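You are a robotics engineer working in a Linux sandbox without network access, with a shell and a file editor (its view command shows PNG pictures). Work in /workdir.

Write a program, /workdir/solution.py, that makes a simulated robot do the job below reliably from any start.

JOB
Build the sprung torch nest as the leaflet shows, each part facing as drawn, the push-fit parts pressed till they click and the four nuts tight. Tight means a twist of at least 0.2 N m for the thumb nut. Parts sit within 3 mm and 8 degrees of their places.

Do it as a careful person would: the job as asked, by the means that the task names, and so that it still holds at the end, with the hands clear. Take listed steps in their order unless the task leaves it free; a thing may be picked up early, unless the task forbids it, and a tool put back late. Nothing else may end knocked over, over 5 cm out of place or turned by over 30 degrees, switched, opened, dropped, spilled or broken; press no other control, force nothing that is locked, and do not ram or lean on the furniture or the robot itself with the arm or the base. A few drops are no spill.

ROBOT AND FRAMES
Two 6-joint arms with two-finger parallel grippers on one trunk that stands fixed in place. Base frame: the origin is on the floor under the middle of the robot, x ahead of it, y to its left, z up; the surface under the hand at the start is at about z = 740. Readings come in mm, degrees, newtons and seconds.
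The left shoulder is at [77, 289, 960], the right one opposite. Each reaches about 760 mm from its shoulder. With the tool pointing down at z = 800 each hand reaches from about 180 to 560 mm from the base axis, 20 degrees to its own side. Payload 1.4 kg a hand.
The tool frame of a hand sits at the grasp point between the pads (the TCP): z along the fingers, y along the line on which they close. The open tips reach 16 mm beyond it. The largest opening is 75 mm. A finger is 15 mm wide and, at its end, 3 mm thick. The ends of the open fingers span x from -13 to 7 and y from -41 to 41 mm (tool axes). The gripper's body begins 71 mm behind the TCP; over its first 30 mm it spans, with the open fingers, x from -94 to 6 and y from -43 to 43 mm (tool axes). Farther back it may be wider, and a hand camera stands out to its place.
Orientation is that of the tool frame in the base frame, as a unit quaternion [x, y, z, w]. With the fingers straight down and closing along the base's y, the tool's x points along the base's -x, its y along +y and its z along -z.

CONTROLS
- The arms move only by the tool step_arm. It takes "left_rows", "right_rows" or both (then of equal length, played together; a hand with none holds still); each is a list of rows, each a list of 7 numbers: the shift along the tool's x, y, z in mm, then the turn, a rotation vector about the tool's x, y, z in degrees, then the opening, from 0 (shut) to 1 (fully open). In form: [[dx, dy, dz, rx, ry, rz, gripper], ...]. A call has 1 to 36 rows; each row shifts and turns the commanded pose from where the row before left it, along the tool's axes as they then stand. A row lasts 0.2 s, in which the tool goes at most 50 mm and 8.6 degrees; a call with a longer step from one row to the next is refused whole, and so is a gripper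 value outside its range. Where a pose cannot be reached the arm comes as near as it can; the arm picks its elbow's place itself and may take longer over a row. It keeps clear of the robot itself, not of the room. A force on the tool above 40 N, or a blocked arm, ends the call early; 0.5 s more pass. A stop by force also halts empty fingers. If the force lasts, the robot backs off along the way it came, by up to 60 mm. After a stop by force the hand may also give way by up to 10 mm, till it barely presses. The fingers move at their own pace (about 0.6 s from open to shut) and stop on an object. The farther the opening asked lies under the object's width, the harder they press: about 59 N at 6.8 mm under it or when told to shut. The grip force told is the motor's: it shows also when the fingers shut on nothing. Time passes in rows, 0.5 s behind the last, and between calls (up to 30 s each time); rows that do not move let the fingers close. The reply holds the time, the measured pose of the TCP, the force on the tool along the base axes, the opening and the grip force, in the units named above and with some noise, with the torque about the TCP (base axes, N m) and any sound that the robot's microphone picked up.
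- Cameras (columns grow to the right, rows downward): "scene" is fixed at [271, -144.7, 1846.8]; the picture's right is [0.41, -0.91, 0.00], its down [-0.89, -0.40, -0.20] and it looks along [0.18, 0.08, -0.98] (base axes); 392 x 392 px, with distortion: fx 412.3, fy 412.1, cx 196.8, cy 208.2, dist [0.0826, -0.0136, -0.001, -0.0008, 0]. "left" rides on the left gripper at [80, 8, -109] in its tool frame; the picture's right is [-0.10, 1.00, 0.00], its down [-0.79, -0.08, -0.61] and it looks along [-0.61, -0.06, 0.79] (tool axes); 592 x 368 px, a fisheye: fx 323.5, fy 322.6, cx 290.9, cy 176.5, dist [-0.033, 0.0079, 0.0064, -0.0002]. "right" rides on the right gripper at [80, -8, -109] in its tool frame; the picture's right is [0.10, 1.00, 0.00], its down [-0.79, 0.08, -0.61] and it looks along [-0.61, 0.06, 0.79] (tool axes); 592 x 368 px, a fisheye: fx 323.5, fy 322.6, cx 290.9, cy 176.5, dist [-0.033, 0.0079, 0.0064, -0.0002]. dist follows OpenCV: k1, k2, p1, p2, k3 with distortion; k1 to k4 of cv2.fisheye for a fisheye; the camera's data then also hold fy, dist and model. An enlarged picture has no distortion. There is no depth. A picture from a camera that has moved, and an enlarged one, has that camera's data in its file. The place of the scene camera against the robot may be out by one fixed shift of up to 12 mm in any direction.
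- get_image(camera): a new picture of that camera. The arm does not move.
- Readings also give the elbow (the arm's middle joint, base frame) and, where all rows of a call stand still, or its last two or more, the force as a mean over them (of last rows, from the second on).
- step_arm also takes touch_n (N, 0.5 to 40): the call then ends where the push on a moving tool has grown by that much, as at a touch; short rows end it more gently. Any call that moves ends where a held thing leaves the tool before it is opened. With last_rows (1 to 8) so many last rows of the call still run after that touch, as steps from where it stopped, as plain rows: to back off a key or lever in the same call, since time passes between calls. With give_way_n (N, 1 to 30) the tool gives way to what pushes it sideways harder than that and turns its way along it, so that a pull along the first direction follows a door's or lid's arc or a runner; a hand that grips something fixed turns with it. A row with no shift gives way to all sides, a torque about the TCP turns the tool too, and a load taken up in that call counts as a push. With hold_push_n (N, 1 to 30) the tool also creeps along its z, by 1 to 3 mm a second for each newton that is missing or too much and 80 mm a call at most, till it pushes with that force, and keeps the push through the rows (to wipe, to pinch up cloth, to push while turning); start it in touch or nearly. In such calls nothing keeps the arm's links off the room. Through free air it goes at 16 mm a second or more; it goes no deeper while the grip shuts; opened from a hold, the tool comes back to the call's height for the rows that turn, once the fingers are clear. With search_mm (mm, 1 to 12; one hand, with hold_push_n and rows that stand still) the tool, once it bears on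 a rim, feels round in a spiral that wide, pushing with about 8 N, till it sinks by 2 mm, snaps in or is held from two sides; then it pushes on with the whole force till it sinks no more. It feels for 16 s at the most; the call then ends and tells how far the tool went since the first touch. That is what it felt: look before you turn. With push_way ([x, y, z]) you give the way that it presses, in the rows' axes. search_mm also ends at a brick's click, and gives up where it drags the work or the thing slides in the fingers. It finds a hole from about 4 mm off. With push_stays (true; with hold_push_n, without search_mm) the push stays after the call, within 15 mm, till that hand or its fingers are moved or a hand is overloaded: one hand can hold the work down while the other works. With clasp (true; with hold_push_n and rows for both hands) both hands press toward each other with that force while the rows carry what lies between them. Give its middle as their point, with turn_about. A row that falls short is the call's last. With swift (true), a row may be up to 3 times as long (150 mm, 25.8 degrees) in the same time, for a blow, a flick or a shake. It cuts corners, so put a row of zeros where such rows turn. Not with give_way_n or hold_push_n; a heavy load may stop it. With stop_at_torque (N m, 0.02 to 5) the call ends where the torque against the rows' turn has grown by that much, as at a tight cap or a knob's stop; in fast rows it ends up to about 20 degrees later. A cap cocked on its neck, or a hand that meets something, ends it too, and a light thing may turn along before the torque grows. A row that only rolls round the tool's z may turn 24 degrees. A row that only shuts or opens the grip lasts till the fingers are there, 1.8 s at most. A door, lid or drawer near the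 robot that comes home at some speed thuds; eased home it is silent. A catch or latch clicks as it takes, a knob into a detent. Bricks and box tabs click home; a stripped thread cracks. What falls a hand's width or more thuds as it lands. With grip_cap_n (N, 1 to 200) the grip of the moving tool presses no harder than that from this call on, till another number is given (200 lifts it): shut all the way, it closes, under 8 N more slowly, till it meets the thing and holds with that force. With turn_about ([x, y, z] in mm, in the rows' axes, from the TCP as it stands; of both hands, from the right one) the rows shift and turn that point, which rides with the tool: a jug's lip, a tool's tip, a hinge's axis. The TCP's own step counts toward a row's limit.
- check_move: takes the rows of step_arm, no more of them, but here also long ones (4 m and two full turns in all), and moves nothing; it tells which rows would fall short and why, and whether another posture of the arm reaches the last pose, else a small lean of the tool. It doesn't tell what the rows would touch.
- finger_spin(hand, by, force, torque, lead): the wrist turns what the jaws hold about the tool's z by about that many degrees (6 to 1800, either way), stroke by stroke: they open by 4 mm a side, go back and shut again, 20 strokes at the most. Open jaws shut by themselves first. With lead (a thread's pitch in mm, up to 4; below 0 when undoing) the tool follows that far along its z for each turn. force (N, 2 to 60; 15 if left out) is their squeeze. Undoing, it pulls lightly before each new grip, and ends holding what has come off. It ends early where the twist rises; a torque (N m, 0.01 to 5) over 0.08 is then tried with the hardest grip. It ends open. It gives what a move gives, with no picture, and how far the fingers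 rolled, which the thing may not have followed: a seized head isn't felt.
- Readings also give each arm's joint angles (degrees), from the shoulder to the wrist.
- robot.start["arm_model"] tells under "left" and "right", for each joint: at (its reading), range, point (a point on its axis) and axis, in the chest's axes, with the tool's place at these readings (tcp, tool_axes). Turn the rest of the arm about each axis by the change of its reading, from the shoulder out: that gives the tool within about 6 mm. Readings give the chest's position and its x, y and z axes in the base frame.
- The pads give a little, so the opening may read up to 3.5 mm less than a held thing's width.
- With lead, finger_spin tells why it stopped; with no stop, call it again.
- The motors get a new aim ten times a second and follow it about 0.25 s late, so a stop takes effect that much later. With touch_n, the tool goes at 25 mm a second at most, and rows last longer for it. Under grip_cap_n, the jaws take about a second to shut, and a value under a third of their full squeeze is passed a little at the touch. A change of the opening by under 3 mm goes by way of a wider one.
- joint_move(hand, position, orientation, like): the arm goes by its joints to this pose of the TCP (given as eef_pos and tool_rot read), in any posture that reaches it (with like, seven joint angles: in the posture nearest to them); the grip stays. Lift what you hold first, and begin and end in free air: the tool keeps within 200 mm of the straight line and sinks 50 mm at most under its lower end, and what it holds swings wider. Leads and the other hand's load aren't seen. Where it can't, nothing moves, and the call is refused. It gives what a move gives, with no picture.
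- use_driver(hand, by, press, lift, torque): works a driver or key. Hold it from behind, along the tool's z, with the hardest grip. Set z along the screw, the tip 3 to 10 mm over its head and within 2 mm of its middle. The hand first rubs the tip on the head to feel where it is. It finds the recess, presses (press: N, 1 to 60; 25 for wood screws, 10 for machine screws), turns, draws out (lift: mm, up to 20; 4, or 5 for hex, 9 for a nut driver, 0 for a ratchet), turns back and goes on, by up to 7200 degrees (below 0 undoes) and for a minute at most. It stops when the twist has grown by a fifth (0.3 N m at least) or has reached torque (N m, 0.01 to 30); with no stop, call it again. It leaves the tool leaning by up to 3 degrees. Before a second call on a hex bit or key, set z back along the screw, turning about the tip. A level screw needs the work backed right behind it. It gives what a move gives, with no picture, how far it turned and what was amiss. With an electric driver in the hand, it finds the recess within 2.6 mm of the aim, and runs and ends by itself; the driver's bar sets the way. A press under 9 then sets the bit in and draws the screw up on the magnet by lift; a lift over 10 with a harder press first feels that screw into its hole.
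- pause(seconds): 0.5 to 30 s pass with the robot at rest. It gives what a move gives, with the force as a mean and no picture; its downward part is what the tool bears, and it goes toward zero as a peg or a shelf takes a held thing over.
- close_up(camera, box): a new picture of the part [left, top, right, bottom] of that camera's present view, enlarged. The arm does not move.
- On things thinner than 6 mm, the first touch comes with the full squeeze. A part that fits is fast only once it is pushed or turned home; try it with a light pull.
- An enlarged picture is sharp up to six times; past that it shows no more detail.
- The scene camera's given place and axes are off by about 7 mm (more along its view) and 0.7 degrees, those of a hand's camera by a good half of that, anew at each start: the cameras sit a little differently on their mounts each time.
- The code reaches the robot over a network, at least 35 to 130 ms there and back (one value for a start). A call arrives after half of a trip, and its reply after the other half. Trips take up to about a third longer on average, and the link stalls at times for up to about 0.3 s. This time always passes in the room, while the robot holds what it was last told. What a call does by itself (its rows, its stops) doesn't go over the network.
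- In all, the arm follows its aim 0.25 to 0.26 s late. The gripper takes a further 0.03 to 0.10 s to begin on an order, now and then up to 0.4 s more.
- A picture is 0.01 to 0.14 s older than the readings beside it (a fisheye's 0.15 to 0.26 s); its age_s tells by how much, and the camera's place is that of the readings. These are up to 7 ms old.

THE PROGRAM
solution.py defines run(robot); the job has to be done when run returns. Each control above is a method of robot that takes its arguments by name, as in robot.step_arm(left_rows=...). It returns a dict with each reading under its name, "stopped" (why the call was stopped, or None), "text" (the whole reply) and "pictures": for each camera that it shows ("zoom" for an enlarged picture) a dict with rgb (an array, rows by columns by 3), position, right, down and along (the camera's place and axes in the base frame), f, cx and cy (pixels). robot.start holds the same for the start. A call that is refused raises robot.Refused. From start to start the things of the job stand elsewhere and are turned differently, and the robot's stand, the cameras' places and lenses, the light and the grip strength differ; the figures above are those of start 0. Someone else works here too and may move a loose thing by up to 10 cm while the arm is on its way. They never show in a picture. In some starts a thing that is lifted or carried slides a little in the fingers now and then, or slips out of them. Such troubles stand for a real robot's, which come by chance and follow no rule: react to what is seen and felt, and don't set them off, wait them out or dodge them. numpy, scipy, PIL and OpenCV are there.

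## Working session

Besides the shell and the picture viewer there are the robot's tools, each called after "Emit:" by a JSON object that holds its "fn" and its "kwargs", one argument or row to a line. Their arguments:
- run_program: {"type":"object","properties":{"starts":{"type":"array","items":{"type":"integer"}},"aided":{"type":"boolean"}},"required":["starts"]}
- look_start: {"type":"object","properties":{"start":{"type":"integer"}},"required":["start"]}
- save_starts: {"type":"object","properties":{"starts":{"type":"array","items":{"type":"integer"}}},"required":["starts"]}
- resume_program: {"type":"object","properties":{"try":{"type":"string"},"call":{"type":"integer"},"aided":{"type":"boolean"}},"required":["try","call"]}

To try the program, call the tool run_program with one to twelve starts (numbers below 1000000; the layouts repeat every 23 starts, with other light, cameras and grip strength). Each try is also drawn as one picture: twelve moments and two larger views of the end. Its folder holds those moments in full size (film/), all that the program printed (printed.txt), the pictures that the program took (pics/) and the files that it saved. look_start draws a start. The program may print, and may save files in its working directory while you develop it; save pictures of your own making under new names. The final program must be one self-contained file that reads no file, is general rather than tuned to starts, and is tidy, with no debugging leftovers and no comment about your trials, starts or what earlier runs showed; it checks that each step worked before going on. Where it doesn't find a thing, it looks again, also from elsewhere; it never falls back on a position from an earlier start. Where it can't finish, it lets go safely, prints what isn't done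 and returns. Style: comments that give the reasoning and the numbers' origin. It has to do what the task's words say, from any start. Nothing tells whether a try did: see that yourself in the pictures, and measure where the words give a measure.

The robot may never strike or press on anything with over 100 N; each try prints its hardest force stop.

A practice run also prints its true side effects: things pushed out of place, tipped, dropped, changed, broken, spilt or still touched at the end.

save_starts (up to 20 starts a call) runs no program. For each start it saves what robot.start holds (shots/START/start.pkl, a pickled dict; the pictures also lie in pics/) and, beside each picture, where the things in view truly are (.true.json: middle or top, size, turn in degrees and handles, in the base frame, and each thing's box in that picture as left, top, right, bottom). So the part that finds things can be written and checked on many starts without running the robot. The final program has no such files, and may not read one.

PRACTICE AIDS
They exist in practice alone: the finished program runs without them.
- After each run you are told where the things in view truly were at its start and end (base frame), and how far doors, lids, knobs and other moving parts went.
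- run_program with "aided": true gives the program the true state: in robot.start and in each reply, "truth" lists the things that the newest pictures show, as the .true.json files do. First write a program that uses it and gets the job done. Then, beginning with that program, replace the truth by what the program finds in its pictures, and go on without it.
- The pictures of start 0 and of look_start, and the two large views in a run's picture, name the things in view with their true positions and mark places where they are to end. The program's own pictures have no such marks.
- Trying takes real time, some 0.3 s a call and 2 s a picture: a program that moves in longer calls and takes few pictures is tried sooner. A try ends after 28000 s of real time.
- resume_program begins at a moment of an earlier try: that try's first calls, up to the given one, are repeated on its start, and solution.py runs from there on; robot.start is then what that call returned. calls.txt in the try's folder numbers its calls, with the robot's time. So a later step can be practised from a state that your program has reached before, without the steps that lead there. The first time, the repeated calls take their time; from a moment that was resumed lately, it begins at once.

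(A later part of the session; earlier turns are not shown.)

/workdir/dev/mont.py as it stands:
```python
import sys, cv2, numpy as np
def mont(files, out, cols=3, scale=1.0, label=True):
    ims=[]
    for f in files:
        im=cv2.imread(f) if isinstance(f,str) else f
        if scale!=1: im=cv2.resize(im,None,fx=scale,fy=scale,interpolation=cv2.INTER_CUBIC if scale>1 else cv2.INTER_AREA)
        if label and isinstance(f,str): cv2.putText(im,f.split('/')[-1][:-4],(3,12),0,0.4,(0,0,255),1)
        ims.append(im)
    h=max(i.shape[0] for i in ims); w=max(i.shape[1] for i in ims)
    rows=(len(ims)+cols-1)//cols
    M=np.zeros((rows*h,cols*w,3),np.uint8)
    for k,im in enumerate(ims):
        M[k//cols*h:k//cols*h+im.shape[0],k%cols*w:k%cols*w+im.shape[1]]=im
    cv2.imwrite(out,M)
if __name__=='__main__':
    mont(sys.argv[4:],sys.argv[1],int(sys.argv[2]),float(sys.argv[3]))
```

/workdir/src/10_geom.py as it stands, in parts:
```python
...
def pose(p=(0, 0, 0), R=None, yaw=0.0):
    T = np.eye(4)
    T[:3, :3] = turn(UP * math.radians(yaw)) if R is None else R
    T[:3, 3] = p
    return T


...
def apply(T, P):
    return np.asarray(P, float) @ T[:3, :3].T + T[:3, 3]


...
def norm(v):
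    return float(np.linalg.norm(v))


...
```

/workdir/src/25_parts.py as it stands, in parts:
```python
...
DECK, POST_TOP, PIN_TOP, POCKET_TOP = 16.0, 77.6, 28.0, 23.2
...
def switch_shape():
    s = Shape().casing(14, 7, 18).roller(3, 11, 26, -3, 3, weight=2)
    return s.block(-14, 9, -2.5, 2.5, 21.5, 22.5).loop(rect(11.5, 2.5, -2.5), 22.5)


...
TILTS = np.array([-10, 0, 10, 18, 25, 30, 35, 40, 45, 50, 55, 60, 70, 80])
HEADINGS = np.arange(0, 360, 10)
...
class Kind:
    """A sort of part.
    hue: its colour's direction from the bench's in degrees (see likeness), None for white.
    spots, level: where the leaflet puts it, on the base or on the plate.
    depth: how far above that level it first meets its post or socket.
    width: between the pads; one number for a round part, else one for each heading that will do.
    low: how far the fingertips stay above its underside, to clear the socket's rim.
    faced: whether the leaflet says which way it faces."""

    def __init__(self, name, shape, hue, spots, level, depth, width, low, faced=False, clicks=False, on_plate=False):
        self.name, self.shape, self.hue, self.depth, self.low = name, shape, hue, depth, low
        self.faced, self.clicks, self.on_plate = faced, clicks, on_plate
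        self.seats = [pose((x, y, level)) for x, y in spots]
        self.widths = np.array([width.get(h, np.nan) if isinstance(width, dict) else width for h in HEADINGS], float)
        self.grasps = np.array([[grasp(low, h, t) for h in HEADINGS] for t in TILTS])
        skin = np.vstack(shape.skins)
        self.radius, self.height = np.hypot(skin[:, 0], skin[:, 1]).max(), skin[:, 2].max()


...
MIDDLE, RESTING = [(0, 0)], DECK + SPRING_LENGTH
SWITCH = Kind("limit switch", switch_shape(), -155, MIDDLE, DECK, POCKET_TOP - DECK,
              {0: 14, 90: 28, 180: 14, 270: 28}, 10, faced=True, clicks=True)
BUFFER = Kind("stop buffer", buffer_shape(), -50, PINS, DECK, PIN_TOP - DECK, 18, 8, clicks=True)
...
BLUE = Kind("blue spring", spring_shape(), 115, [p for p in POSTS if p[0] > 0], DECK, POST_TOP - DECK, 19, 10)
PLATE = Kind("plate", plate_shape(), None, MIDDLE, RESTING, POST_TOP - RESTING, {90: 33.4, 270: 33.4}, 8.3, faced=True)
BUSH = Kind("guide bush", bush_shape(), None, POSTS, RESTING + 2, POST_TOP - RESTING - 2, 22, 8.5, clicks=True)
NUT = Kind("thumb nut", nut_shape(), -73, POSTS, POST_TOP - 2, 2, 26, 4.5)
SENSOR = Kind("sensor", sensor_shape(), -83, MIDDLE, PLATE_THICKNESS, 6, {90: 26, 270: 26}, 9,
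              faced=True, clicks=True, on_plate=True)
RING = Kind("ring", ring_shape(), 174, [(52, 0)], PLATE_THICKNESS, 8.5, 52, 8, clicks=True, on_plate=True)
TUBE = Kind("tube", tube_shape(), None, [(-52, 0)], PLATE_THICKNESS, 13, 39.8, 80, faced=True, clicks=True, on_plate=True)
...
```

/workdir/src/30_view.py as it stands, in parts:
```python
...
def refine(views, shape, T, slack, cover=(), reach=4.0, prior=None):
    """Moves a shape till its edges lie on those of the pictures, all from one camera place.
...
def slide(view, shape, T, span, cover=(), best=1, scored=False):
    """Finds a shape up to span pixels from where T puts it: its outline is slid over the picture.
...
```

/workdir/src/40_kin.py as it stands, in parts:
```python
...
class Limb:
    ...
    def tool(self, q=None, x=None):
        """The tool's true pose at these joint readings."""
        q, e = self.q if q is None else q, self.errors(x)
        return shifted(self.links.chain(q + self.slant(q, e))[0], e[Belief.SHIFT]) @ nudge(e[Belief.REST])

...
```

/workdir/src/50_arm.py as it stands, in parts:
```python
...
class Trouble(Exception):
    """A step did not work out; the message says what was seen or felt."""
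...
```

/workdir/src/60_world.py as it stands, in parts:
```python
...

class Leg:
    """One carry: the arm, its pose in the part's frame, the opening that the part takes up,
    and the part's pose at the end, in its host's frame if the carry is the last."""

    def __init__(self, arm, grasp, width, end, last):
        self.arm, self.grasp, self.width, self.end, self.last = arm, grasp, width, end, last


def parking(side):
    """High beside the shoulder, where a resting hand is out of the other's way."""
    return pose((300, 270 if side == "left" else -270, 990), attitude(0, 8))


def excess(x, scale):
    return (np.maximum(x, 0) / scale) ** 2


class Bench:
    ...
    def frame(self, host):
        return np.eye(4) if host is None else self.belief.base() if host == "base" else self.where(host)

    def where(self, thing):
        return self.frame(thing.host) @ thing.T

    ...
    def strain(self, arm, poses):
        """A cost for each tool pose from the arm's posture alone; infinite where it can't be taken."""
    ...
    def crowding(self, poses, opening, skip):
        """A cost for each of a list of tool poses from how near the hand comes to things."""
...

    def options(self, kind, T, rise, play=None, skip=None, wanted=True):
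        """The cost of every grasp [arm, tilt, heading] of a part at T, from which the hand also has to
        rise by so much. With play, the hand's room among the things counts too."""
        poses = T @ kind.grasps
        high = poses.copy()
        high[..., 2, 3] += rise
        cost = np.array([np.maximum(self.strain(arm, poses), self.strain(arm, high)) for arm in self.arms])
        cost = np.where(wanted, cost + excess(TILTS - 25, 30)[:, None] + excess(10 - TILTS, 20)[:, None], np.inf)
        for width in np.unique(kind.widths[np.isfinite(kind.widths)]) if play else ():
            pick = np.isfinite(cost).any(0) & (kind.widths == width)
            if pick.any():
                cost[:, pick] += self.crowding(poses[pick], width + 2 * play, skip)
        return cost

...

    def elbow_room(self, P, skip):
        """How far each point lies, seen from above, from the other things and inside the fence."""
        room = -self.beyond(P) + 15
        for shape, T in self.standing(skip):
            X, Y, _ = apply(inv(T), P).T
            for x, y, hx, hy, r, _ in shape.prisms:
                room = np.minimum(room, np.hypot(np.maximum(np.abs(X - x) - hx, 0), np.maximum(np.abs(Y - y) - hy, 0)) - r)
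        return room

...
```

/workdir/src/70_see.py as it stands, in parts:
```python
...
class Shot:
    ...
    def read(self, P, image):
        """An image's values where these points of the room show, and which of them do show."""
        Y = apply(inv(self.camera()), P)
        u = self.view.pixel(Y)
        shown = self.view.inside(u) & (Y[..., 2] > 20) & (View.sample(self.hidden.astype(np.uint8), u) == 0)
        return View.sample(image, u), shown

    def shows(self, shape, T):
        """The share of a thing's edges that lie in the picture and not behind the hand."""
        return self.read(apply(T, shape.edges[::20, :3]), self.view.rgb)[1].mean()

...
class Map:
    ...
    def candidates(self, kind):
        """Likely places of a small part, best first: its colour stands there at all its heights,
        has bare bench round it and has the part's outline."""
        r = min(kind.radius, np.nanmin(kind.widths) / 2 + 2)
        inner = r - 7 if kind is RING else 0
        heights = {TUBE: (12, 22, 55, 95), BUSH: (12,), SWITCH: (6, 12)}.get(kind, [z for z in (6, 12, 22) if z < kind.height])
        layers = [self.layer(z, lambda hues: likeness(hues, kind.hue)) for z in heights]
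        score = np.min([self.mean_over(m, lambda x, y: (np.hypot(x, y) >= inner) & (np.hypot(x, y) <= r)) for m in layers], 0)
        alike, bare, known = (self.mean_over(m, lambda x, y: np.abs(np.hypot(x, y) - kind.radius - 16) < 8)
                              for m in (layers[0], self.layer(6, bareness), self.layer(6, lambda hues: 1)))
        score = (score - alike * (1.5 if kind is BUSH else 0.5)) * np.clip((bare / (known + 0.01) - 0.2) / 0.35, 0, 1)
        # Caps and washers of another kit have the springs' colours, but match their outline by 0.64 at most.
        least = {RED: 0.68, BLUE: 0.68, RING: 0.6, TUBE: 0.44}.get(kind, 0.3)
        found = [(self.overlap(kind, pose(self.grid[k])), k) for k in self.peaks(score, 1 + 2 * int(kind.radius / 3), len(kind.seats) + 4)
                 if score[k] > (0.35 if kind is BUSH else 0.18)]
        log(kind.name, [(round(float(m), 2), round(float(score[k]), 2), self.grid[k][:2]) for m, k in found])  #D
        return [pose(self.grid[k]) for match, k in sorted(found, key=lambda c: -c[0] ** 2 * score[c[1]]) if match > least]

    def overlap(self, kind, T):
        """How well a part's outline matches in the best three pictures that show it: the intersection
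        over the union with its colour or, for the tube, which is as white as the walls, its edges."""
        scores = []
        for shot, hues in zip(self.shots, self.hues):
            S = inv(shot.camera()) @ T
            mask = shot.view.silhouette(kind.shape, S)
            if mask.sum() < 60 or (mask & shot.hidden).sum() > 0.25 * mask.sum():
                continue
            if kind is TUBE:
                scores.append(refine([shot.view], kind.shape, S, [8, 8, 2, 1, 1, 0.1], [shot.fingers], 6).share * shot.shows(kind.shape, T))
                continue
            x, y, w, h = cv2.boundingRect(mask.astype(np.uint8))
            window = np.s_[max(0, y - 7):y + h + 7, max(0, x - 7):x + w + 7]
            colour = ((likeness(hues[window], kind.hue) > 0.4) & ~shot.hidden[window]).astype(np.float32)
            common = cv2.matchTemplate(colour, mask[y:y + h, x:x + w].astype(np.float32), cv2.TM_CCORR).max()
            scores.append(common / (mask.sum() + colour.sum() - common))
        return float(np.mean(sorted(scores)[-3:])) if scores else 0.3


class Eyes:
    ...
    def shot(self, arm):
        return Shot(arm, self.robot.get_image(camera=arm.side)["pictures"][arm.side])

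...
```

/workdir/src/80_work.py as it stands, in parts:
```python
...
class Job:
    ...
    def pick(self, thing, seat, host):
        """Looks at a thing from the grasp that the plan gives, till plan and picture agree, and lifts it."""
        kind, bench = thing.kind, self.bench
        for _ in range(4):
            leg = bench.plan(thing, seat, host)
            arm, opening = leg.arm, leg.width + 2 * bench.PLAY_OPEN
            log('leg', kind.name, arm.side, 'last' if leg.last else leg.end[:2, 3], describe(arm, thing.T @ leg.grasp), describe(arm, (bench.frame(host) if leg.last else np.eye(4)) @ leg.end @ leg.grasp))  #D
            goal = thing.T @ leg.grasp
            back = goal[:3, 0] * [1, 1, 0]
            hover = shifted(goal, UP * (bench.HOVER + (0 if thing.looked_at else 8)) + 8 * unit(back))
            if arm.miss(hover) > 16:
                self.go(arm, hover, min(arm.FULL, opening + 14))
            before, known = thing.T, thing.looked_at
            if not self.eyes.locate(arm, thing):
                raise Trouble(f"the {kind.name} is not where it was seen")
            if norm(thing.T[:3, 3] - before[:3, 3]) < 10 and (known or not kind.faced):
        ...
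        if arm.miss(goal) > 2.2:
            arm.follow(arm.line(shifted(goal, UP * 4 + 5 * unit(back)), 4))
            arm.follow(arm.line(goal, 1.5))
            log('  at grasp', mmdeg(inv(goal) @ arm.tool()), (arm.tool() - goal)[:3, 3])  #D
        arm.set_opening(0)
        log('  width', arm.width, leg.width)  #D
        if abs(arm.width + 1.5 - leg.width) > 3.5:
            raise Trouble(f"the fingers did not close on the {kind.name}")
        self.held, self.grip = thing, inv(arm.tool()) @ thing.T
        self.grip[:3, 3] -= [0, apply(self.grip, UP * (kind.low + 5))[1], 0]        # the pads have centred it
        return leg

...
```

```bash
cd /workdir; python3 - <<'E'
p='src/70_see.py'; s=open(p).read()
s=s.replace('''                scores.append(refine([shot.view], kind.shape, S, [8, 8, 2, 1, 1, 0.1], [shot.fingers], 6).share * shot.shows(kind.shape, T))
''','''                near = slide(shot.view, kind.shape, S, 8, [shot.fingers])[0]
                fit = refine([shot.view], kind.shape, near, [8, 8, 2, 1, 1, 0.1], [shot.fingers], 4, S)
                scores.append(fit.share * shot.shows(kind.shape, T))
''')
s=s.replace("if score[k] > (0.35 if kind is BUSH else 0.18)]","if score[k] > (0.45 if kind.hue is None else 0.18)]").replace("TUBE: 0.44}.get(kind, 0.3)","TUBE: 0.38, BUSH: 0.48}.get(kind, 0.3)")
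open(p,'w').write(s)

p='src/25_parts.py'; s=open(p).read()
s=s.replace('''    width: between the pads; one number for a round part, else one for each heading that will do.
''','''    width: between the pads; one number for a round part, else two, for a grasp across its x and its y.
''')
s=s.replace('''        self.widths = np.array([width.get(h, np.nan) if isinstance(width, dict) else width for h in HEADINGS], float)
''','''        self.round = np.isscalar(width)
        self.widths = np.array([width if self.round else np.nan if h % 90 else width[h % 180 == 0] for h in HEADINGS], float)
''')
s=s.replace('''SWITCH = Kind("limit switch", switch_shape(), -155, MIDDLE, DECK, POCKET_TOP - DECK,
              {0: 14, 90: 28, 180: 14, 270: 28}, 10, faced=True, clicks=True)''','''SWITCH = Kind("limit switch", switch_shape(), -155, MIDDLE, DECK, POCKET_TOP - DECK, (28, 14), 10, faced=True, clicks=True)''')
s=s.replace("{90: 33.4, 270: 33.4}","(33.4, 47)").replace('''6, {90: 26, 270: 26}, 9,
              faced=True, clicks=True, on_plate=True)
''','''6, (26, 48.1), 9, faced=True, clicks=True, on_plate=True)
SENSOR.grasps[:, HEADINGS % 180 == 0, 1, 3] -= 4.55        # lengthwise, one pad bears on the connector's end
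''')
open(p,'w').write(s)

p='src/60_world.py'; s=open(p).read()
a=s.index('class Leg:'); b=s.index('def parking')
s=s[:a]+'''class Leg:
    """One carry: the arm, its pose in the part's frame, the opening that the part takes up, the turn
    that the closing fingers give the part, and its pose at the end, in its host's frame if this is the last."""

    def __init__(self, arm, grasp, width, skew, end, last):
        self.arm, self.grasp, self.width, self.skew, self.end, self.last = arm, grasp, width, skew, end, last


'''+s[b:]
a=s.index('    def options('); b=s.index('    def elbow_room')
s=s[:a]+'''    def options(self, kind, T, rise, wanted=True, play=None, skip=None):
        """The cost of every wanted grasp [arm, tilt, heading] of a part at T, from which the hand also has
        to rise by so much. With play, the hand's room among the things counts too."""
        poses = T @ kind.grasps
        high = poses.copy()
        high[..., 2, 3] += rise
        cost = np.array([np.maximum(self.strain(arm, poses), self.strain(arm, high)) for arm in self.arms])
        cost = np.where(wanted, cost + excess(TILTS - 25, 30)[:, None] + excess(10 - TILTS, 20)[:, None], np.inf)
        widths = np.where(np.isnan(kind.widths), np.nanmin(kind.widths), kind.widths)
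        for width in np.unique(widths) if play else ():
            pick = np.isfinite(cost).any(0) & (widths == width)
            if pick.any():
                cost[:, pick] += self.crowding(poses[pick], min(Arm.FULL, width + 2 * play), skip)
        return cost

    def plan(self, thing, seat, host, spin_cost=0):
        """The next carry that brings a loose thing to its seat: straight there if one grasp suits both
        ends well, else to a free spot where it can be taken anew, turned or by the other arm."""
        kind, free = thing.kind, not (thing.kind.faced and thing.looked_at)
        allowed = np.isfinite(kind.widths) | free
        # Where the arm can't square up to a far box, the closing fingers turn the box to suit them.
        for skew in (0,) if kind.round or free else (0, 12, -12, 24, -24, 35, -35):
            play = self.PLAY_OPEN + kind.radius * math.sin(math.radians(abs(skew))) * (kind is not PLATE) / 2
            take = self.options(kind, thing.T @ pose(yaw=skew), self.HOVER, allowed, play, thing)
            if take.min() < 9:
                break
        if kind in (PLATE, SENSOR):     # their lengthwise grasps are the less sure
            take = take + 3 * (HEADINGS % 180 == 0) * (not free)
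        give = self.options(kind, self.frame(host) @ seat, kind.depth + 15, allowed, self.PLAY_RELEASE, thing) + spin_cost
        direct = take + (give.min(2, keepdims=True) if free else give)
        a, t, h = np.unravel_index(direct.argmin(), direct.shape)
        twist = HEADINGS[give[a, t].argmin()] - HEADINGS[h] if free else 0
        cost, choice = direct.min(), (a, t, h, seat @ pose(yaw=twist), True)
        detour = 3.0                    # a second grasp costs time and is one more chance of a slip
        if np.isfinite(take.min()) and cost > take.min() + give.min() + detour:
            staged, first = self.stage(thing, take, give, free)
            if staged + detour < cost:
                cost, choice = staged, first
        if not np.isfinite(cost):
            raise Trouble(f"no hand can bring the {kind.name} to its place")
        a, t, h, end, last = choice
        return Leg(self.arms[a], kind.grasps[t, h], kind.widths[h] if np.isfinite(kind.widths[h]) else np.nanmax(kind.widths), skew, end, last)

    def stage(self, thing, take, give, free):
        """The best carry to a free spot, with the cost of both carries."""
        kind = thing.kind
        ends = [c.min(2, keepdims=True) + 0 * HEADINGS if free else c for c in (take, give)]

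        def both_legs(there):
            return (ends[0] + there).min() + (ends[1] + there).min()

        grid = np.array([(x, y, TABLE) for x in range(300, 580, 25) for y in range(-350, 351, 25)], float)
        spots = []
        for p, room in zip(grid, self.elbow_room(grid, thing)):
            if room > min(kind.radius, 50) + 12:
                there = self.options(kind, pose(p), self.HOVER)
                cramped = excess(kind.radius + 60 - room, 40) + norm(p - thing.T[:3, 3]) / 1000
                spots += [(both_legs(np.roll(there, -k, 2)) + cramped, cramped, p, k) for k in range(1 if free else len(HEADINGS))]
        best, tried = (np.inf, None), 0
        for rough, cramped, p, k in sorted(spots, key=lambda s: s[0]):
            if rough >= best[0] or tried >= (25 if best[1] else 150):
                break
            T = pose(p, yaw=HEADINGS[k])
            if self.elbow_room(apply(T, kind.shape.edges[::12, :3]), thing).min() < 12:
                continue
            tried += 1
            there = self.options(kind, T, self.HOVER, np.isfinite(ends).any(0), self.PLAY_OPEN, thing)
            if both_legs(there) + cramped < best[0]:
                a, t, h = np.unravel_index((ends[0] + there).argmin(), there.shape)
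                first = take[a, t].argmin() if free else h
                best = both_legs(there) + cramped, (a, t, first, T @ pose(yaw=HEADINGS[h] - HEADINGS[first]), False)
        return best

'''+s[b:]
open(p,'w').write(s)

p='src/80_work.py'; s=open(p).read()
s=s.replace('''            arm, opening = leg.arm, leg.width + 2 * bench.PLAY_OPEN
''','''            arm = leg.arm
            opening = min(arm.FULL, leg.width + 2 * bench.PLAY_OPEN + kind.radius * math.sin(math.radians(abs(leg.skew))) * (kind is not PLATE))
''').replace("goal = thing.T @ leg.grasp","goal = thing.T @ pose(yaw=leg.skew) @ leg.grasp").replace("inv(arm.tool()) @ thing.T\n","inv(arm.tool()) @ thing.T @ pose(yaw=leg.skew)\n")
s=s.replace('''        self.grip[:3, 3] -= [0, apply(self.grip, UP * (kind.low + 5))[1], 0]        # the pads have centred it
''','''        self.grip[1, 3] = inv(leg.grasp)[1, 3]          # the pads have centred it
''')
open(p,'w').write(s)
E
cd dev; python3 t2.py 2 | grep -E "tube|sensor|plate|MISS|no hand" | cut -c1-220
```

```text
Traceback (most recent call last):
  File "/workdir/dev/t2.py", line 1, in <module>
    from core import *
  File "/workdir/dev/core.py", line 4, in <module>
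    exec(compile(open(_f).read(),_f,'exec'))
    ~~~~^^^^^^^^^^^^^^^^^^^^^^^^^^^^^^^^^^^^
  File "/workdir/dev/../src/25_parts.py", line 105, in <module>
    SWITCH = Kind("limit switch", switch_shape(), -155, MIDDLE, DECK, POCKET_TOP - DECK, (28, 14), 10, faced=True, clicks=True)
  File "/workdir/dev/../src/25_parts.py", line 97, in __init__
    self.widths = np.array([width if self.round else np.nan if h % 90 else width[h % 180 == 0] for h in HEADINGS], float)
                                                                           ~~~~~^^^^^^^^^^^^^^
TypeError: tuple indices must be integers or slices, not numpy.bool
```

Emit:
{"fn": "run_program", "kwargs": {
  "starts": [1,11]
}}

```text
start 1: the program crashed; ended at 0 s after 0 calls; force stops 0; side effects: none; picture: runs/017_start1/film.png
truly, at the start (base frame, mm): nest base middle [544.0, -113.0, 779.0], turned -91.0 degrees; die spring middle [379.0, 61.0, 755.0], turned -97.0 degrees; die spring middle [646.0, -22.0, 755.0], turned -93.0 degrees; die spring middle [551.0, 169.0, 755.0], turned -172.0 degrees; die spring middle [402.0, -20.0, 755.0], turned 103.0 degrees; nest plate middle [659.0, 138.0, 751.0], turned -91.0 degrees; guide bush middle [391.0, -169.0, 748.0], turned 155.0 degrees; guide bush middle [447.0, -108.0, 748.0], turned -63.0 degrees; guide bush middle [401.0, -347.0, 748.0], turned 88.0 degrees; guide bush middle [447.0, -319.0, 748.0], turned -106.0 degrees; limit switch middle [457.0, 220.0, 755.0], turned 74.0 degrees; stop buffer middle [448.0, 123.0, 753.0], turned 162.0 degrees; stop buffer middle [455.0, 31.0, 753.0], turned 102.0 degrees; thumb nut middle [652.0, -421.0, 747.0], turned 158.0 degrees; thumb nut middle [291.0, -274.0, 747.0], turned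 -134.0 degrees; thumb nut middle [459.0, -259.0, 747.0], turned 179.0 degrees
truly, at the end (base frame, mm): nest base middle [544.0, -113.0, 779.0], turned -91.0 degrees; die spring middle [379.0, 61.0, 755.0], turned -97.0 degrees; die spring middle [646.0, -22.0, 755.0], turned -93.0 degrees; die spring middle [551.0, 169.0, 755.0], turned -172.0 degrees; die spring middle [402.0, -20.0, 755.0], turned 103.0 degrees; nest plate middle [659.0, 138.0, 751.0], turned -91.0 degrees; guide bush middle [391.0, -169.0, 748.0], turned 155.0 degrees; guide bush middle [447.0, -108.0, 748.0], turned -63.0 degrees; guide bush middle [401.0, -347.0, 748.0], turned 88.0 degrees; guide bush middle [447.0, -319.0, 748.0], turned -106.0 degrees; limit switch middle [457.0, 220.0, 755.0], turned 74.0 degrees; stop buffer middle [448.0, 123.0, 753.0], turned 162.0 degrees; stop buffer middle [455.0, 31.0, 753.0], turned 102.0 degrees; thumb nut middle [652.0, -421.0, 747.0], turned 158.0 degrees; thumb nut middle [291.0, -274.0, 747.0], turned -134.0 degrees; thumb nut middle [459.0, -259.0, 747.0], turned 179.0 degrees
Traceback (most recent call last):
  File "solution.py", line 2, in <module>
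    from harness import *
  File "/workdir/dev/harness.py", line 1, in <module>
    from core import *
  File "/workdir/dev/core.py", line 4, in <module>
    exec(compile(open(_f).read(),_f,'exec'))
    ~~~~^^^^^^^^^^^^^^^^^^^^^^^^^^^^^^^^^^^^
  File "/workdir/dev/../src/25_parts.py", line 105, in <module>
    SWITCH = Kind("limit switch", switch_shape(), -155, MIDDLE, DECK, POCKET_TOP - DECK, (28, 14), 10, faced=True, clicks=True)
  File "/workdir/dev/../src/25_parts.py", line 97, in __init__
    self.widths = np.array([width if self.round else np.nan if h % 90 else width[h % 180 == 0] for h in HEADINGS], float)
                                                                           ~~~~~^^^^^^^^^^^^^^
TypeError: tuple indices must be integers or slices, not numpy.bool

start 11: the program crashed; ended at 0 s after 0 calls; force stops 0; side effects: none; picture: runs/017_start11/film.png
truly, at the start (base frame, mm): nest base middle [551.0, -52.0, 779.0], turned -97.0 degrees; die spring middle [444.0, -208.0, 755.0], turned -159.0 degrees; die spring middle [590.0, 309.0, 755.0], turned 91.0 degrees; die spring middle [549.0, -228.0, 755.0], turned 26.0 degrees; die spring middle [412.0, 228.0, 755.0], turned 14.0 degrees; nest plate middle [668.0, 224.0, 751.0], turned -93.0 degrees; guide bush middle [416.0, -71.0, 748.0], turned -18.0 degrees; guide bush middle [614.0, -200.0, 748.0], turned 60.0 degrees; guide bush middle [420.0, -255.0, 748.0], turned -14.0 degrees; guide bush middle [596.0, -273.0, 748.0], turned 48.0 degrees; limit switch middle [538.0, 118.0, 755.0], turned 171.0 degrees; stop buffer middle [433.0, 58.0, 753.0], turned -160.0 degrees; stop buffer middle [322.0, -10.0, 753.0], turned -25.0 degrees; thumb nut middle [319.0, -251.0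, 747.0], turned 79.0 degrees; thumb nut middle [368.0, -267.0, 747.0], turned -142.0 degrees; thumb nut middle [677.0, -49.0, 747.0], turned 143.0 degrees
truly, at the end (base frame, mm): nest base middle [551.0, -52.0, 779.0], turned -97.0 degrees; die spring middle [444.0, -208.0, 755.0], turned -159.0 degrees; die spring middle [590.0, 309.0, 755.0], turned 91.0 degrees; die spring middle [549.0, -228.0, 755.0], turned 26.0 degrees; die spring middle [412.0, 228.0, 755.0], turned 14.0 degrees; nest plate middle [668.0, 224.0, 751.0], turned -93.0 degrees; guide bush middle [416.0, -71.0, 748.0], turned -18.0 degrees; guide bush middle [614.0, -200.0, 748.0], turned 60.0 degrees; guide bush middle [420.0, -255.0, 748.0], turned -14.0 degrees; guide bush middle [596.0, -273.0, 748.0], turned 48.0 degrees; limit switch middle [538.0, 118.0, 755.0], turned 171.0 degrees; stop buffer middle [433.0, 58.0, 753.0], turned -160.0 degrees; stop buffer middle [322.0, -10.0, 753.0], turned -25.0 degrees; thumb nut middle [319.0, -251.0, 747.0], turned 79.0 degrees; thumb nut middle [368.0, -267.0, 747.0], turned -142.0 degrees; thumb nut middle [677.0, -49.0, 747.0], turned 143.0 degrees
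Traceback (most recent call last):
  File "solution.py", line 2, in <module>
    from harness import *
  File "/workdir/dev/harness.py", line 1, in <module>
    from core import *
  File "/workdir/dev/core.py", line 4, in <module>
    exec(compile(open(_f).read(),_f,'exec'))
    ~~~~^^^^^^^^^^^^^^^^^^^^^^^^^^^^^^^^^^^^
  File "/workdir/dev/../src/25_parts.py", line 105, in <module>
    SWITCH = Kind("limit switch", switch_shape(), -155, MIDDLE, DECK, POCKET_TOP - DECK, (28, 14), 10, faced=True, clicks=True)
  File "/workdir/dev/../src/25_parts.py", line 97, in __init__
    self.widths = np.array([width if self.round else np.nan if h % 90 else width[h % 180 == 0] for h in HEADINGS], float)
                                                                           ~~~~~^^^^^^^^^^^^^^
TypeError: tuple indices must be integers or slices, not numpy.bool
```

```bash
cd /workdir; sed -i 's/width\[h % 180 == 0\]/width[int(h % 180 == 0)]/' src/25_parts.py; cd dev; python3 t2.py 2 | grep -E "tube|sensor|plate|MISS|no hand" | grep -v stock | cut -c1-220; python3 -m pyflakes --version 2>&1 | head -1
```

```text
[0 0s r10 c11] tube [(0.78, 0.66, array([ 428., -276.]))]
[0 0s r11 c11] sensor [(0.69, 0.81, array([ 280., -164.]))]
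plate left False (642,129) h-7 t40 q[-18  66  45  31  -7  -8] (370,104) h-40 t40 q[-30  26 126  -9   6   8] 0.5s
plate right True (379,97) h140 t30 q[ 47  67  36  76 -29 -95] (563,-122) h74 t30 q[ 16  55  49  56 -24 -56] 0.0s
sensor right True (280,-168) h90 t25 q[ 27  13 132  20 -21 -63] (563,-121) h74 t25 q[ 18  58  41  64 -20 -56] 0.0s
tube right True (425,-277) h20 t25 q[  3  15 108  30  -6 -18] (511,-103) h4 t25 q[26 38 62 55 10 18] 0.0s
[0 0s r25 c26] tube [(0.56, 0.58, array([ 752., -416.])), (0.13, 0.52, array([328., 420.])), (0.11, 0.48, array([264., 420.]))]
[0 0s r25 c26] sensor [(0.69, 0.87, array([ 588., -392.]))]
plate left True (645,140) h-1 t50 q[-18  57  69   2 -12 -11] (533,-111) h-0 t50 q[-48  64  41  33 -34 -35] 0.0s
sensor right False (586,-397) h-0 t18 q[-11  69  33  63  -3  -9] (495,-325) h-70 t18 q[-2 48 73 55 17 68] 1.5s
sensor right True (497,-326) h20 t25 q[ -5  41  87  31 -10 -22] (538,-111) h-0 t25 q[22 51 56 53  9 22] 0.0s
tube right False (742,-414) h-10 t60 q[-10  71  32  19   0   1] (566,-295) h-30 t60 q[ 9 36 98 -5 33 23] 1.7s
tube right True (572,-304) h50 t30 q[ -5  51  51  61 -24 -50] (538,-57) h-20 t30 q[30 56 31 76 23 47] 0.0s
python3.13: No module named pyflakes
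```

Emit:
{"fn": "run_program", "kwargs": {
  "starts": [1,11]
}}

```text
start 1: the program ran to its end; ended at 125 s after 71 calls; force stops 0; side effects: nf switch is still touched; picture: runs/018_start1/film.png
truly, at the start (base frame, mm): nest base middle [544.0, -113.0, 779.0], turned -91.0 degrees; die spring middle [379.0, 61.0, 755.0], turned -97.0 degrees; die spring middle [646.0, -22.0, 755.0], turned -93.0 degrees; die spring middle [551.0, 169.0, 755.0], turned -172.0 degrees; die spring middle [402.0, -20.0, 755.0], turned 103.0 degrees; nest plate middle [659.0, 138.0, 751.0], turned -91.0 degrees; guide bush middle [391.0, -169.0, 748.0], turned 155.0 degrees; guide bush middle [447.0, -108.0, 748.0], turned -63.0 degrees; guide bush middle [401.0, -347.0, 748.0], turned 88.0 degrees; guide bush middle [447.0, -319.0, 748.0], turned -106.0 degrees; limit switch middle [457.0, 220.0, 755.0], turned 74.0 degrees; stop buffer middle [448.0, 123.0, 753.0], turned 162.0 degrees; stop buffer middle [455.0, 31.0, 753.0], turned 102.0 degrees; thumb nut middle [652.0, -421.0, 747.0], turned 158.0 degrees; thumb nut middle [291.0, -274.0, 747.0], turned -134.0 degrees; thumb nut middle [459.0, -259.0, 747.0], turned 179.0 degrees
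truly, at the end (base frame, mm): nest base middle [544.0, -113.0, 779.0], turned -91.0 degrees; die spring middle [379.0, 61.0, 755.0], turned -97.0 degrees; die spring middle [646.0, -22.0, 755.0], turned -93.0 degrees; die spring middle [551.0, 169.0, 755.0], turned -172.0 degrees; die spring middle [402.0, -20.0, 755.0], turned 103.0 degrees; nest plate middle [659.0, 138.0, 751.0], turned -91.0 degrees; guide bush middle [391.0, -169.0, 748.0], turned 155.0 degrees; guide bush middle [447.0, -108.0, 748.0], turned -63.0 degrees; guide bush middle [401.0, -347.0, 748.0], turned 88.0 degrees; guide bush middle [447.0, -319.0, 748.0], turned -106.0 degrees; limit switch middle [543.0, -113.0, 773.0], turned -92.0 degrees; stop buffer middle [448.0, 123.0, 753.0], turned 162.0 degrees; stop buffer middle [455.0, 31.0, 753.0], turned 102.0 degrees; thumb nut middle [652.0, -421.0, 747.0], turned 158.0 degrees; thumb nut middle [291.0, -274.0, 747.0], turned -134.0 degrees; thumb nut middle [459.0, -259.0, 747.0], turned 179.0 degrees

start 11: the program ran to its end; ended at 98 s after 46 calls; force stops 0; side effects: nf switch is still touched; picture: runs/018_start11/film.png
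truly, at the start (base frame, mm): nest base middle [551.0, -52.0, 779.0], turned -97.0 degrees; die spring middle [444.0, -208.0, 755.0], turned -159.0 degrees; die spring middle [590.0, 309.0, 755.0], turned 91.0 degrees; die spring middle [549.0, -228.0, 755.0], turned 26.0 degrees; die spring middle [412.0, 228.0, 755.0], turned 14.0 degrees; nest plate middle [668.0, 224.0, 751.0], turned -93.0 degrees; guide bush middle [416.0, -71.0, 748.0], turned -18.0 degrees; guide bush middle [614.0, -200.0, 748.0], turned 60.0 degrees; guide bush middle [420.0, -255.0, 748.0], turned -14.0 degrees; guide bush middle [596.0, -273.0, 748.0], turned 48.0 degrees; limit switch middle [538.0, 118.0, 755.0], turned 171.0 degrees; stop buffer middle [433.0, 58.0, 753.0], turned -160.0 degrees; stop buffer middle [322.0, -10.0, 753.0], turned -25.0 degrees; thumb nut middle [319.0, -251.0, 747.0], turned 79.0 degrees; thumb nut middle [368.0, -267.0, 747.0], turned -142.0 degrees; thumb nut middle [677.0, -49.0, 747.0], turned 143.0 degrees
truly, at the end (base frame, mm): nest base middle [551.0, -52.0, 779.0], turned -97.0 degrees; die spring middle [444.0, -208.0, 755.0], turned -159.0 degrees; die spring middle [590.0, 309.0, 755.0], turned 91.0 degrees; die spring middle [549.0, -228.0, 755.0], turned 26.0 degrees; die spring middle [412.0, 228.0, 755.0], turned 14.0 degrees; nest plate middle [668.0, 224.0, 751.0], turned -93.0 degrees; guide bush middle [416.0, -71.0, 748.0], turned -18.0 degrees; guide bush middle [614.0, -200.0, 748.0], turned 60.0 degrees; guide bush middle [420.0, -255.0, 748.0], turned -14.0 degrees; guide bush middle [596.0, -273.0, 748.0], turned 48.0 degrees; limit switch middle [550.0, -52.0, 778.0], turned -91.0 degrees; stop buffer middle [433.0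, 58.0, 753.0], turned -160.0 degrees; stop buffer middle [322.0, -10.0, 753.0], turned -25.0 degrees; thumb nut middle [319.0, -251.0, 747.0], turned 79.0 degrees; thumb nut middle [368.0, -267.0, 747.0], turned -142.0 degrees; thumb nut middle [677.0, -49.0, 747.0], turned 143.0 degrees
```

```bash
cd /workdir; for s in 1 11; do echo == $s; sed -n '/stock/,$p' runs/018_start$s/out.txt | cut -c1-230; done
```

```text
== 1
[21 29s r46 c13] stock [('plate', array([653.98, 140.36])), ('tube', array([ 756., -416.])), ('ring', array([ 660., -252.])), ('sensor', array([ 588., -396.])), ('limit switch', array([448., 216.])), ('stop buffer', array([452.,  
[21 29s r46 c13] leg limit switch left last (441,217) h-10 t40 q[-13  26 124 -13  -1  -2] (536,-107) h-40 t40 q[-41  65  43  29   1   0]
[24 48s r65 c21] locate limit switch [0.77 0.77 0.68 0.73 0.72 0.65 0.61 0.32] [3.25 4.52 1.81] z 1.8 yaw 74 lean 1.8
[24 48s r66 c22] leg limit switch left [300. 100.] (451,221) h-16 t10 q[-12  40  87  41   2   5] (300,100) h-90 t10 q[-43  26 111  33   8  47]
[26 60s r75 c23] locate limit switch [0.71] [0.12 2.48 0.92] z 2.7 yaw 74 lean 0.5
[28 63s r77 c23]   at grasp [ 3.2 -1.2  0.8  0.1  0.4  0. ] [-3.26 -0.38 -1.34]
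[30 66s r78 c23]   at grasp [-0.1  0.2  0.3  0.1 -0.3 -0.3] [ 0.2   0.16 -0.3 ]
[31 67s r79 c23]   width 27.1 28.0
[33 71s r85 c23] in hand limit switch 0.71 [ 0.8  1.7  2.8  0.4 -0.4  0.3]
[34 74s r88 c23]   put down [-1.4  3.9  5.7  0.7 -0.   0.4]
[36 75s r89 c23] leg limit switch right last (299,99) h90 t30 q[ 55  43  84  31 -17 -31] (537,-111) h-0 t30 q[23 50 67 37 11 21]
[39 85s r96 c23] locate limit switch [0.77] [ 0.13 -1.63  0.03] z 5.7 yaw -1 lean 0.8
[41 87s r99 c23]   at grasp [ 1.3 -0.2  0.3 -0.4  0.2  0.1] [ 0.14 -0.95 -0.93]
[42 88s r100 c23]   width 26.9 28.0
[45 95s r109 c24] in hand limit switch 0.8 [-0.7  3.  -1.5 -1.7  0.9  1.8]
[45 95s r110 c25] sight 0.57 [ 0.   2.8  4.2 -0.3  0.1 -0.4]
[45 95s r110 c25]   surprise 16 [ 0.  -0.1  0.  -0.1 -0.  -0. ]
[46 98s r113 c25]   ready [-1.8  2.7  2.   0.5  0.4  0.1]
[48 100s r116 c25]   ready [ 2.5 -1.1  0.  -0.5 -0.3 -0.4]
[50 103s r119 c25]   ready [ 1.   0.1  0.8  0.1 -0.2 -0.3]
[52 105s r121 c25]   ready [ 1.2  0.7  2.1 -0.1 -0.1 -0.1]
[54 105s r123 c25] in hand limit switch 0.77 [-0.   0.1  0.1  0.   0.   0.2]
[54 105s r124 c25] sight 0.6 [-1.   0.1  0.9 -0.   0.2  0.1]
[54 105s r124 c25]   surprise 3 [-0. -0.  0. -0.  0.  0.]
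[54 105s r124 c25]   seen ready [ 2.   0.6  1.3 -0.  -0.2  0. ]
[55 108s r126 c25]   entered [-0.2 -1.9  5.7 -0.3 -0.2  0.4] of -1.8000000000000007 [-3.1, -2.1, 6.8]
[57 110s r129 c25]   ready [-0.6 -1.   1.1  0.1  0.  -0.2]
[59 112s r131 c26]   ready [-1.2  1.6  2.9  0.4  0.1 -0.1]
[61 114s r133 c26]   ready [-2.   2.   1.4  0.5  0.2  0. ]
[63 116s r135 c26]   ready [-1.2 -0.   1.3  0.1  0.   0.2]
[65 116s r138 c26] in hand limit switch 0.76 [ 0.   0.1 -0.1  0.   0.   0.1]
[65 116s r138 c26] sight 0.59 [-2.1 -0.9  0.4 -0.1  0.1  0.3]
[65 116s r138 c26]   surprise 6 [-0.  -0.1  0.  -0.   0.1  0.1]
[65 116s r138 c26]   seen ready [ 0.8  0.9  0.8  0.2 -0.   0.1]
[66 119s r141 c26]   entered [-0.6  0.1 -0.8  0.2  0.   0.1] of -1.8000000000000007 [-0.6, -0.5, 5.0]
[67 120s r142 c26]   pressed 8 [-0.7 -0.8 -1.5 -0.   0.1  0.3] [1.1, 0.5, 10.5] []
[68 121s r144 c26]   pressed 14 [-0.4 -2.  -2.7 -0.2 -0.1  0.4] [1.4, -0.5, 15.8] []
[69 123s r146 c26]   pressed 20 [ 1.5 -5.5 -5.3 -0.9 -0.4  0.7] [-0.5, -0.3, 21.9] []
[70 124s r147 c26]   pressed 26 [  3.1  -9.  -11.5  -1.6  -0.9   0.7] [-0.6, -1.8, 27.3] []
Traceback (most recent call last):
  File "solution.py", line 9, in run
    job.install(kind,seat); save(job,kind.name)
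    ~~~~~~~~~~~^^^^^^^^^^^
  File "/workdir/dev/../src/80_work.py", line 128, in install
    self.fit(leg, seat, host)
    ~~~~~~~~^^^^^^^^^^^^^^^^^
  File "/workdir/dev/../src/80_work.py", line 113, in fit
    arm.follow(arm.line(shifted(arm.tool(), -UP * 1), 0.34), free=False, force=-force * UP, wait=1)
    ~~~~~~~~~~^^^^^^^^^^^^^^^^^^^^^^^^^^^^^^^^^^^^^^^^^^^^^^^^^^^^^^^^^^^^^^^^^^^^^^^^^^^^^^^^^^^^^
  File "/workdir/dev/../src/50_arm.py", line 87, in follow
    self.send(aims, [self.opening if opening is None else opening] * len(aims))
    ~~~~~~~~~^^^^^^^^^^^^^^^^^^^^^^^^^^^^^^^^^^^^^^^^^^^^^^^^^^^^^^^^^^^^^^^^^^
  File "/workdir/dev/../src/50_arm.py", line 63, in send
    raise Trouble(reply["stopped"])
core.Trouble: stopped in row 4 (right hand): the arm was blocked; the commanded pose is now the measured one
== 11
[22 32s r47 c13] stock [('plate', array([661.81, 223.99])), ('tube', array([ 656., -316.])), ('ring', array([ 472., -380.])), ('sensor', array([444., 164.])), ('limit switch', array([528., 116.])), ('stop buffer', array([316., -12
[22 32s r47 c13] leg limit switch left last (523,118) h-20 t35 q[-21  44  87  14   1  -1] (542,-48) h-37 t35 q[-35  62  47  35   3   1]
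[25 49s r66 c22] locate limit switch [0.77 0.74 0.78 0.77 0.78 0.24 0.25 0.51] [4.29 0.68 2.87] z 2.9 yaw 171 lean 0.8
[25 49s r66 c22] leg limit switch left last (533,122) h-99 t35 q[-13  62  47  67  37  85] (541,-51) h-7 t35 q[-39  66  39  44 -16 -27]
[27 63s r74 c23] locate limit switch [0.67] [ 2.37  3.74 -0.68] z 2.2 yaw 171 lean 0.8
[29 66s r77 c23]   at grasp [ 0.5 -0.3  1.2 -0.1 -0.   0.1] [-0.33 -0.23 -1.22]
[30 67s r78 c23]   width 27.3 28.0
[33 75s r89 c23] in hand limit switch 0.62 [  0.    2.3  -1.9 -10.1  -0.2  -2.1]
[33 75s r89 c23] sight 0.6 [ 1.5  2.   4.8  0.3 -0.3  0.1]
[33 75s r89 c24]   surprise 12 [ 0. -0.  0. -0. -0. -0.]
[34 82s r97 c24]   ready [-0.3 -1.9 -1.6 -0.7 -0.2 -0. ]
[36 84s r100 c24]   ready [ 2.1  2.3  3.7  0.4 -0.3 -0.1]
[38 87s r102 c24]   ready [-1.   1.7  3.6  0.2 -0.   0.2]
[40 89s r105 c24]   ready [ 0.6  2.6  2.5  0.7 -0.3  0. ]
[42 89s r107 c24] in hand limit switch 0.85 [ 0.1 -3.9  0.  -5.8 -1.1 -3.3]
[42 89s r108 c24] sight 0.61 [-0.1  0.   2.  -0.2 -0.1  0.4]
[42 89s r108 c24]   surprise 11 [ 0. -0.  0. -0.  0.  0.]
[42 89s r108 c24]   seen ready [ 0.9 -1.5  0.5 -4.9 -1.2 -3.7]
[43 93s r112 c24]   entered [-1.  -2.3  3.4 -0.3  0.7 -0. ] of -1.8000000000000007 [-1.2, 0.1, 6.6]
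[44 94s r113 c24]   pressed 8 [-0.1 -3.6  1.6 -0.5  0.6 -0. ] [0.0, -0.9, 9.7] []
[45 96s r115 c24]   pressed 14 [-0.5 -6.3 -2.3 -0.8  0.7  0. ] [-5.2, 4.1, 15.7] []
Traceback (most recent call last):
  File "solution.py", line 9, in run
    job.install(kind,seat); save(job,kind.name)
    ~~~~~~~~~~~^^^^^^^^^^^
  File "/workdir/dev/../src/80_work.py", line 128, in install
    self.fit(leg, seat, host)
    ~~~~~~~~^^^^^^^^^^^^^^^^^
  File "/workdir/dev/../src/80_work.py", line 113, in fit
    arm.follow(arm.line(shifted(arm.tool(), -UP * 1), 0.34), free=False, force=-force * UP, wait=1)
    ~~~~~~~~~~^^^^^^^^^^^^^^^^^^^^^^^^^^^^^^^^^^^^^^^^^^^^^^^^^^^^^^^^^^^^^^^^^^^^^^^^^^^^^^^^^^^^^
  File "/workdir/dev/../src/50_arm.py", line 87, in follow
    self.send(aims, [self.opening if opening is None else opening] * len(aims))
    ~~~~~~~~~^^^^^^^^^^^^^^^^^^^^^^^^^^^^^^^^^^^^^^^^^^^^^^^^^^^^^^^^^^^^^^^^^^
  File "/workdir/dev/../src/50_arm.py", line 63, in send
    raise Trouble(reply["stopped"])
core.Trouble: stopped in row 4 (left hand): the arm was blocked; the commanded pose is now the measured one
```

```bash
cd /workdir; grep -A22 -E "^#(69|71) " runs/018_start1/texts.txt | cut -c1-250 | head -60; python3 dev/mont.py v/a.png 5 0.62 $(ls runs/018_start1/dbg/*.jpg | sed -n '1,7p;11,13p') $(ls runs/018_start11/dbg/*.jpg)
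```

```text
#69 step_arm {'right_rows': 4}
time: 122.7
left_eef_pos: [306.7, 267.7, 993.1]
left_tool_rot: [0.005, 0.995, -0.012, 0.098]
left_wrist_force: [1.1, -0.4, -1.0]
left_moment: [-0.04, -0.02, -0.06]
left_gripper_width: 35.8
left_finger_force: 0.1
left_joint angles: [6.4, -5.8, 0.0, 106.2, 68.3, 89.9, 5.7]
left_elbow: [53.0, 301.3, 1223.4]
right_eef_pos: [530.7, -115.4, 775.8]
right_tool_rot: [0.018, 0.97, -0.019, 0.242]
right_wrist_force: [-0.5, -0.3, 21.9]
right_moment: [0.07, -0.05, 0.14]
right_gripper_width: 26.9
right_finger_force: 50.8
right_joint angles: [23.9, 49.3, 0.0, 83.5, 22.4, 103.4, 23.1]
right_elbow: [259.9, -212.5, 1131.9]
right joints allow a turn about the tool's z of: [90.0, -150.0]
chest position: [-0.3, 0.2, 959.9]
chest axes: [[1.0, 0.0, 0.0004], [0.0, 1.0, -0.0001], [-0.0004, 0.0001, 1.0]]
#70 step_arm {'right_rows': 4}
time: 124.0
--
#71 step_arm {'right_rows': 4}
time: 125.3
left_eef_pos: [306.7, 267.4, 992.9]
left_tool_rot: [0.006, 0.995, -0.012, 0.097]
left_wrist_force: [0.6, -0.5, 0.2]
left_moment: [0.02, -0.01, -0.01]
left_gripper_width: 35.8
left_finger_force: 0.1
left_joint angles: [6.4, -5.8, 0.0, 106.3, 68.3, 89.8, 5.7]
left_elbow: [53.0, 301.3, 1223.4]
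right_eef_pos: [536.4, -114.0, 779.3]
right_tool_rot: [0.019, 0.967, -0.017, 0.255]
right_wrist_force: [0.6, 0.3, 5.4]
right_moment: [0.01, 0.2, -0.02]
right_gripper_width: 26.9
right_finger_force: 50.6
right_joint angles: [23.9, 49.0, 0.0, 83.5, 21.0, 103.8, 23.0]
right_elbow: [259.4, -211.1, 1133.0]
right joints allow a turn about the tool's z of: [90.0, -140.0]
chest position: [-0.1, 0.1, 959.9]
chest axes: [[1.0, -0.0001, 0.0001], [0.0001, 1.0, 0.0], [-0.0001, 0.0, 1.0]]
stops so far: 1
stopped in row 4 (right hand): the arm was blocked; the commanded pose is now the measured one
```

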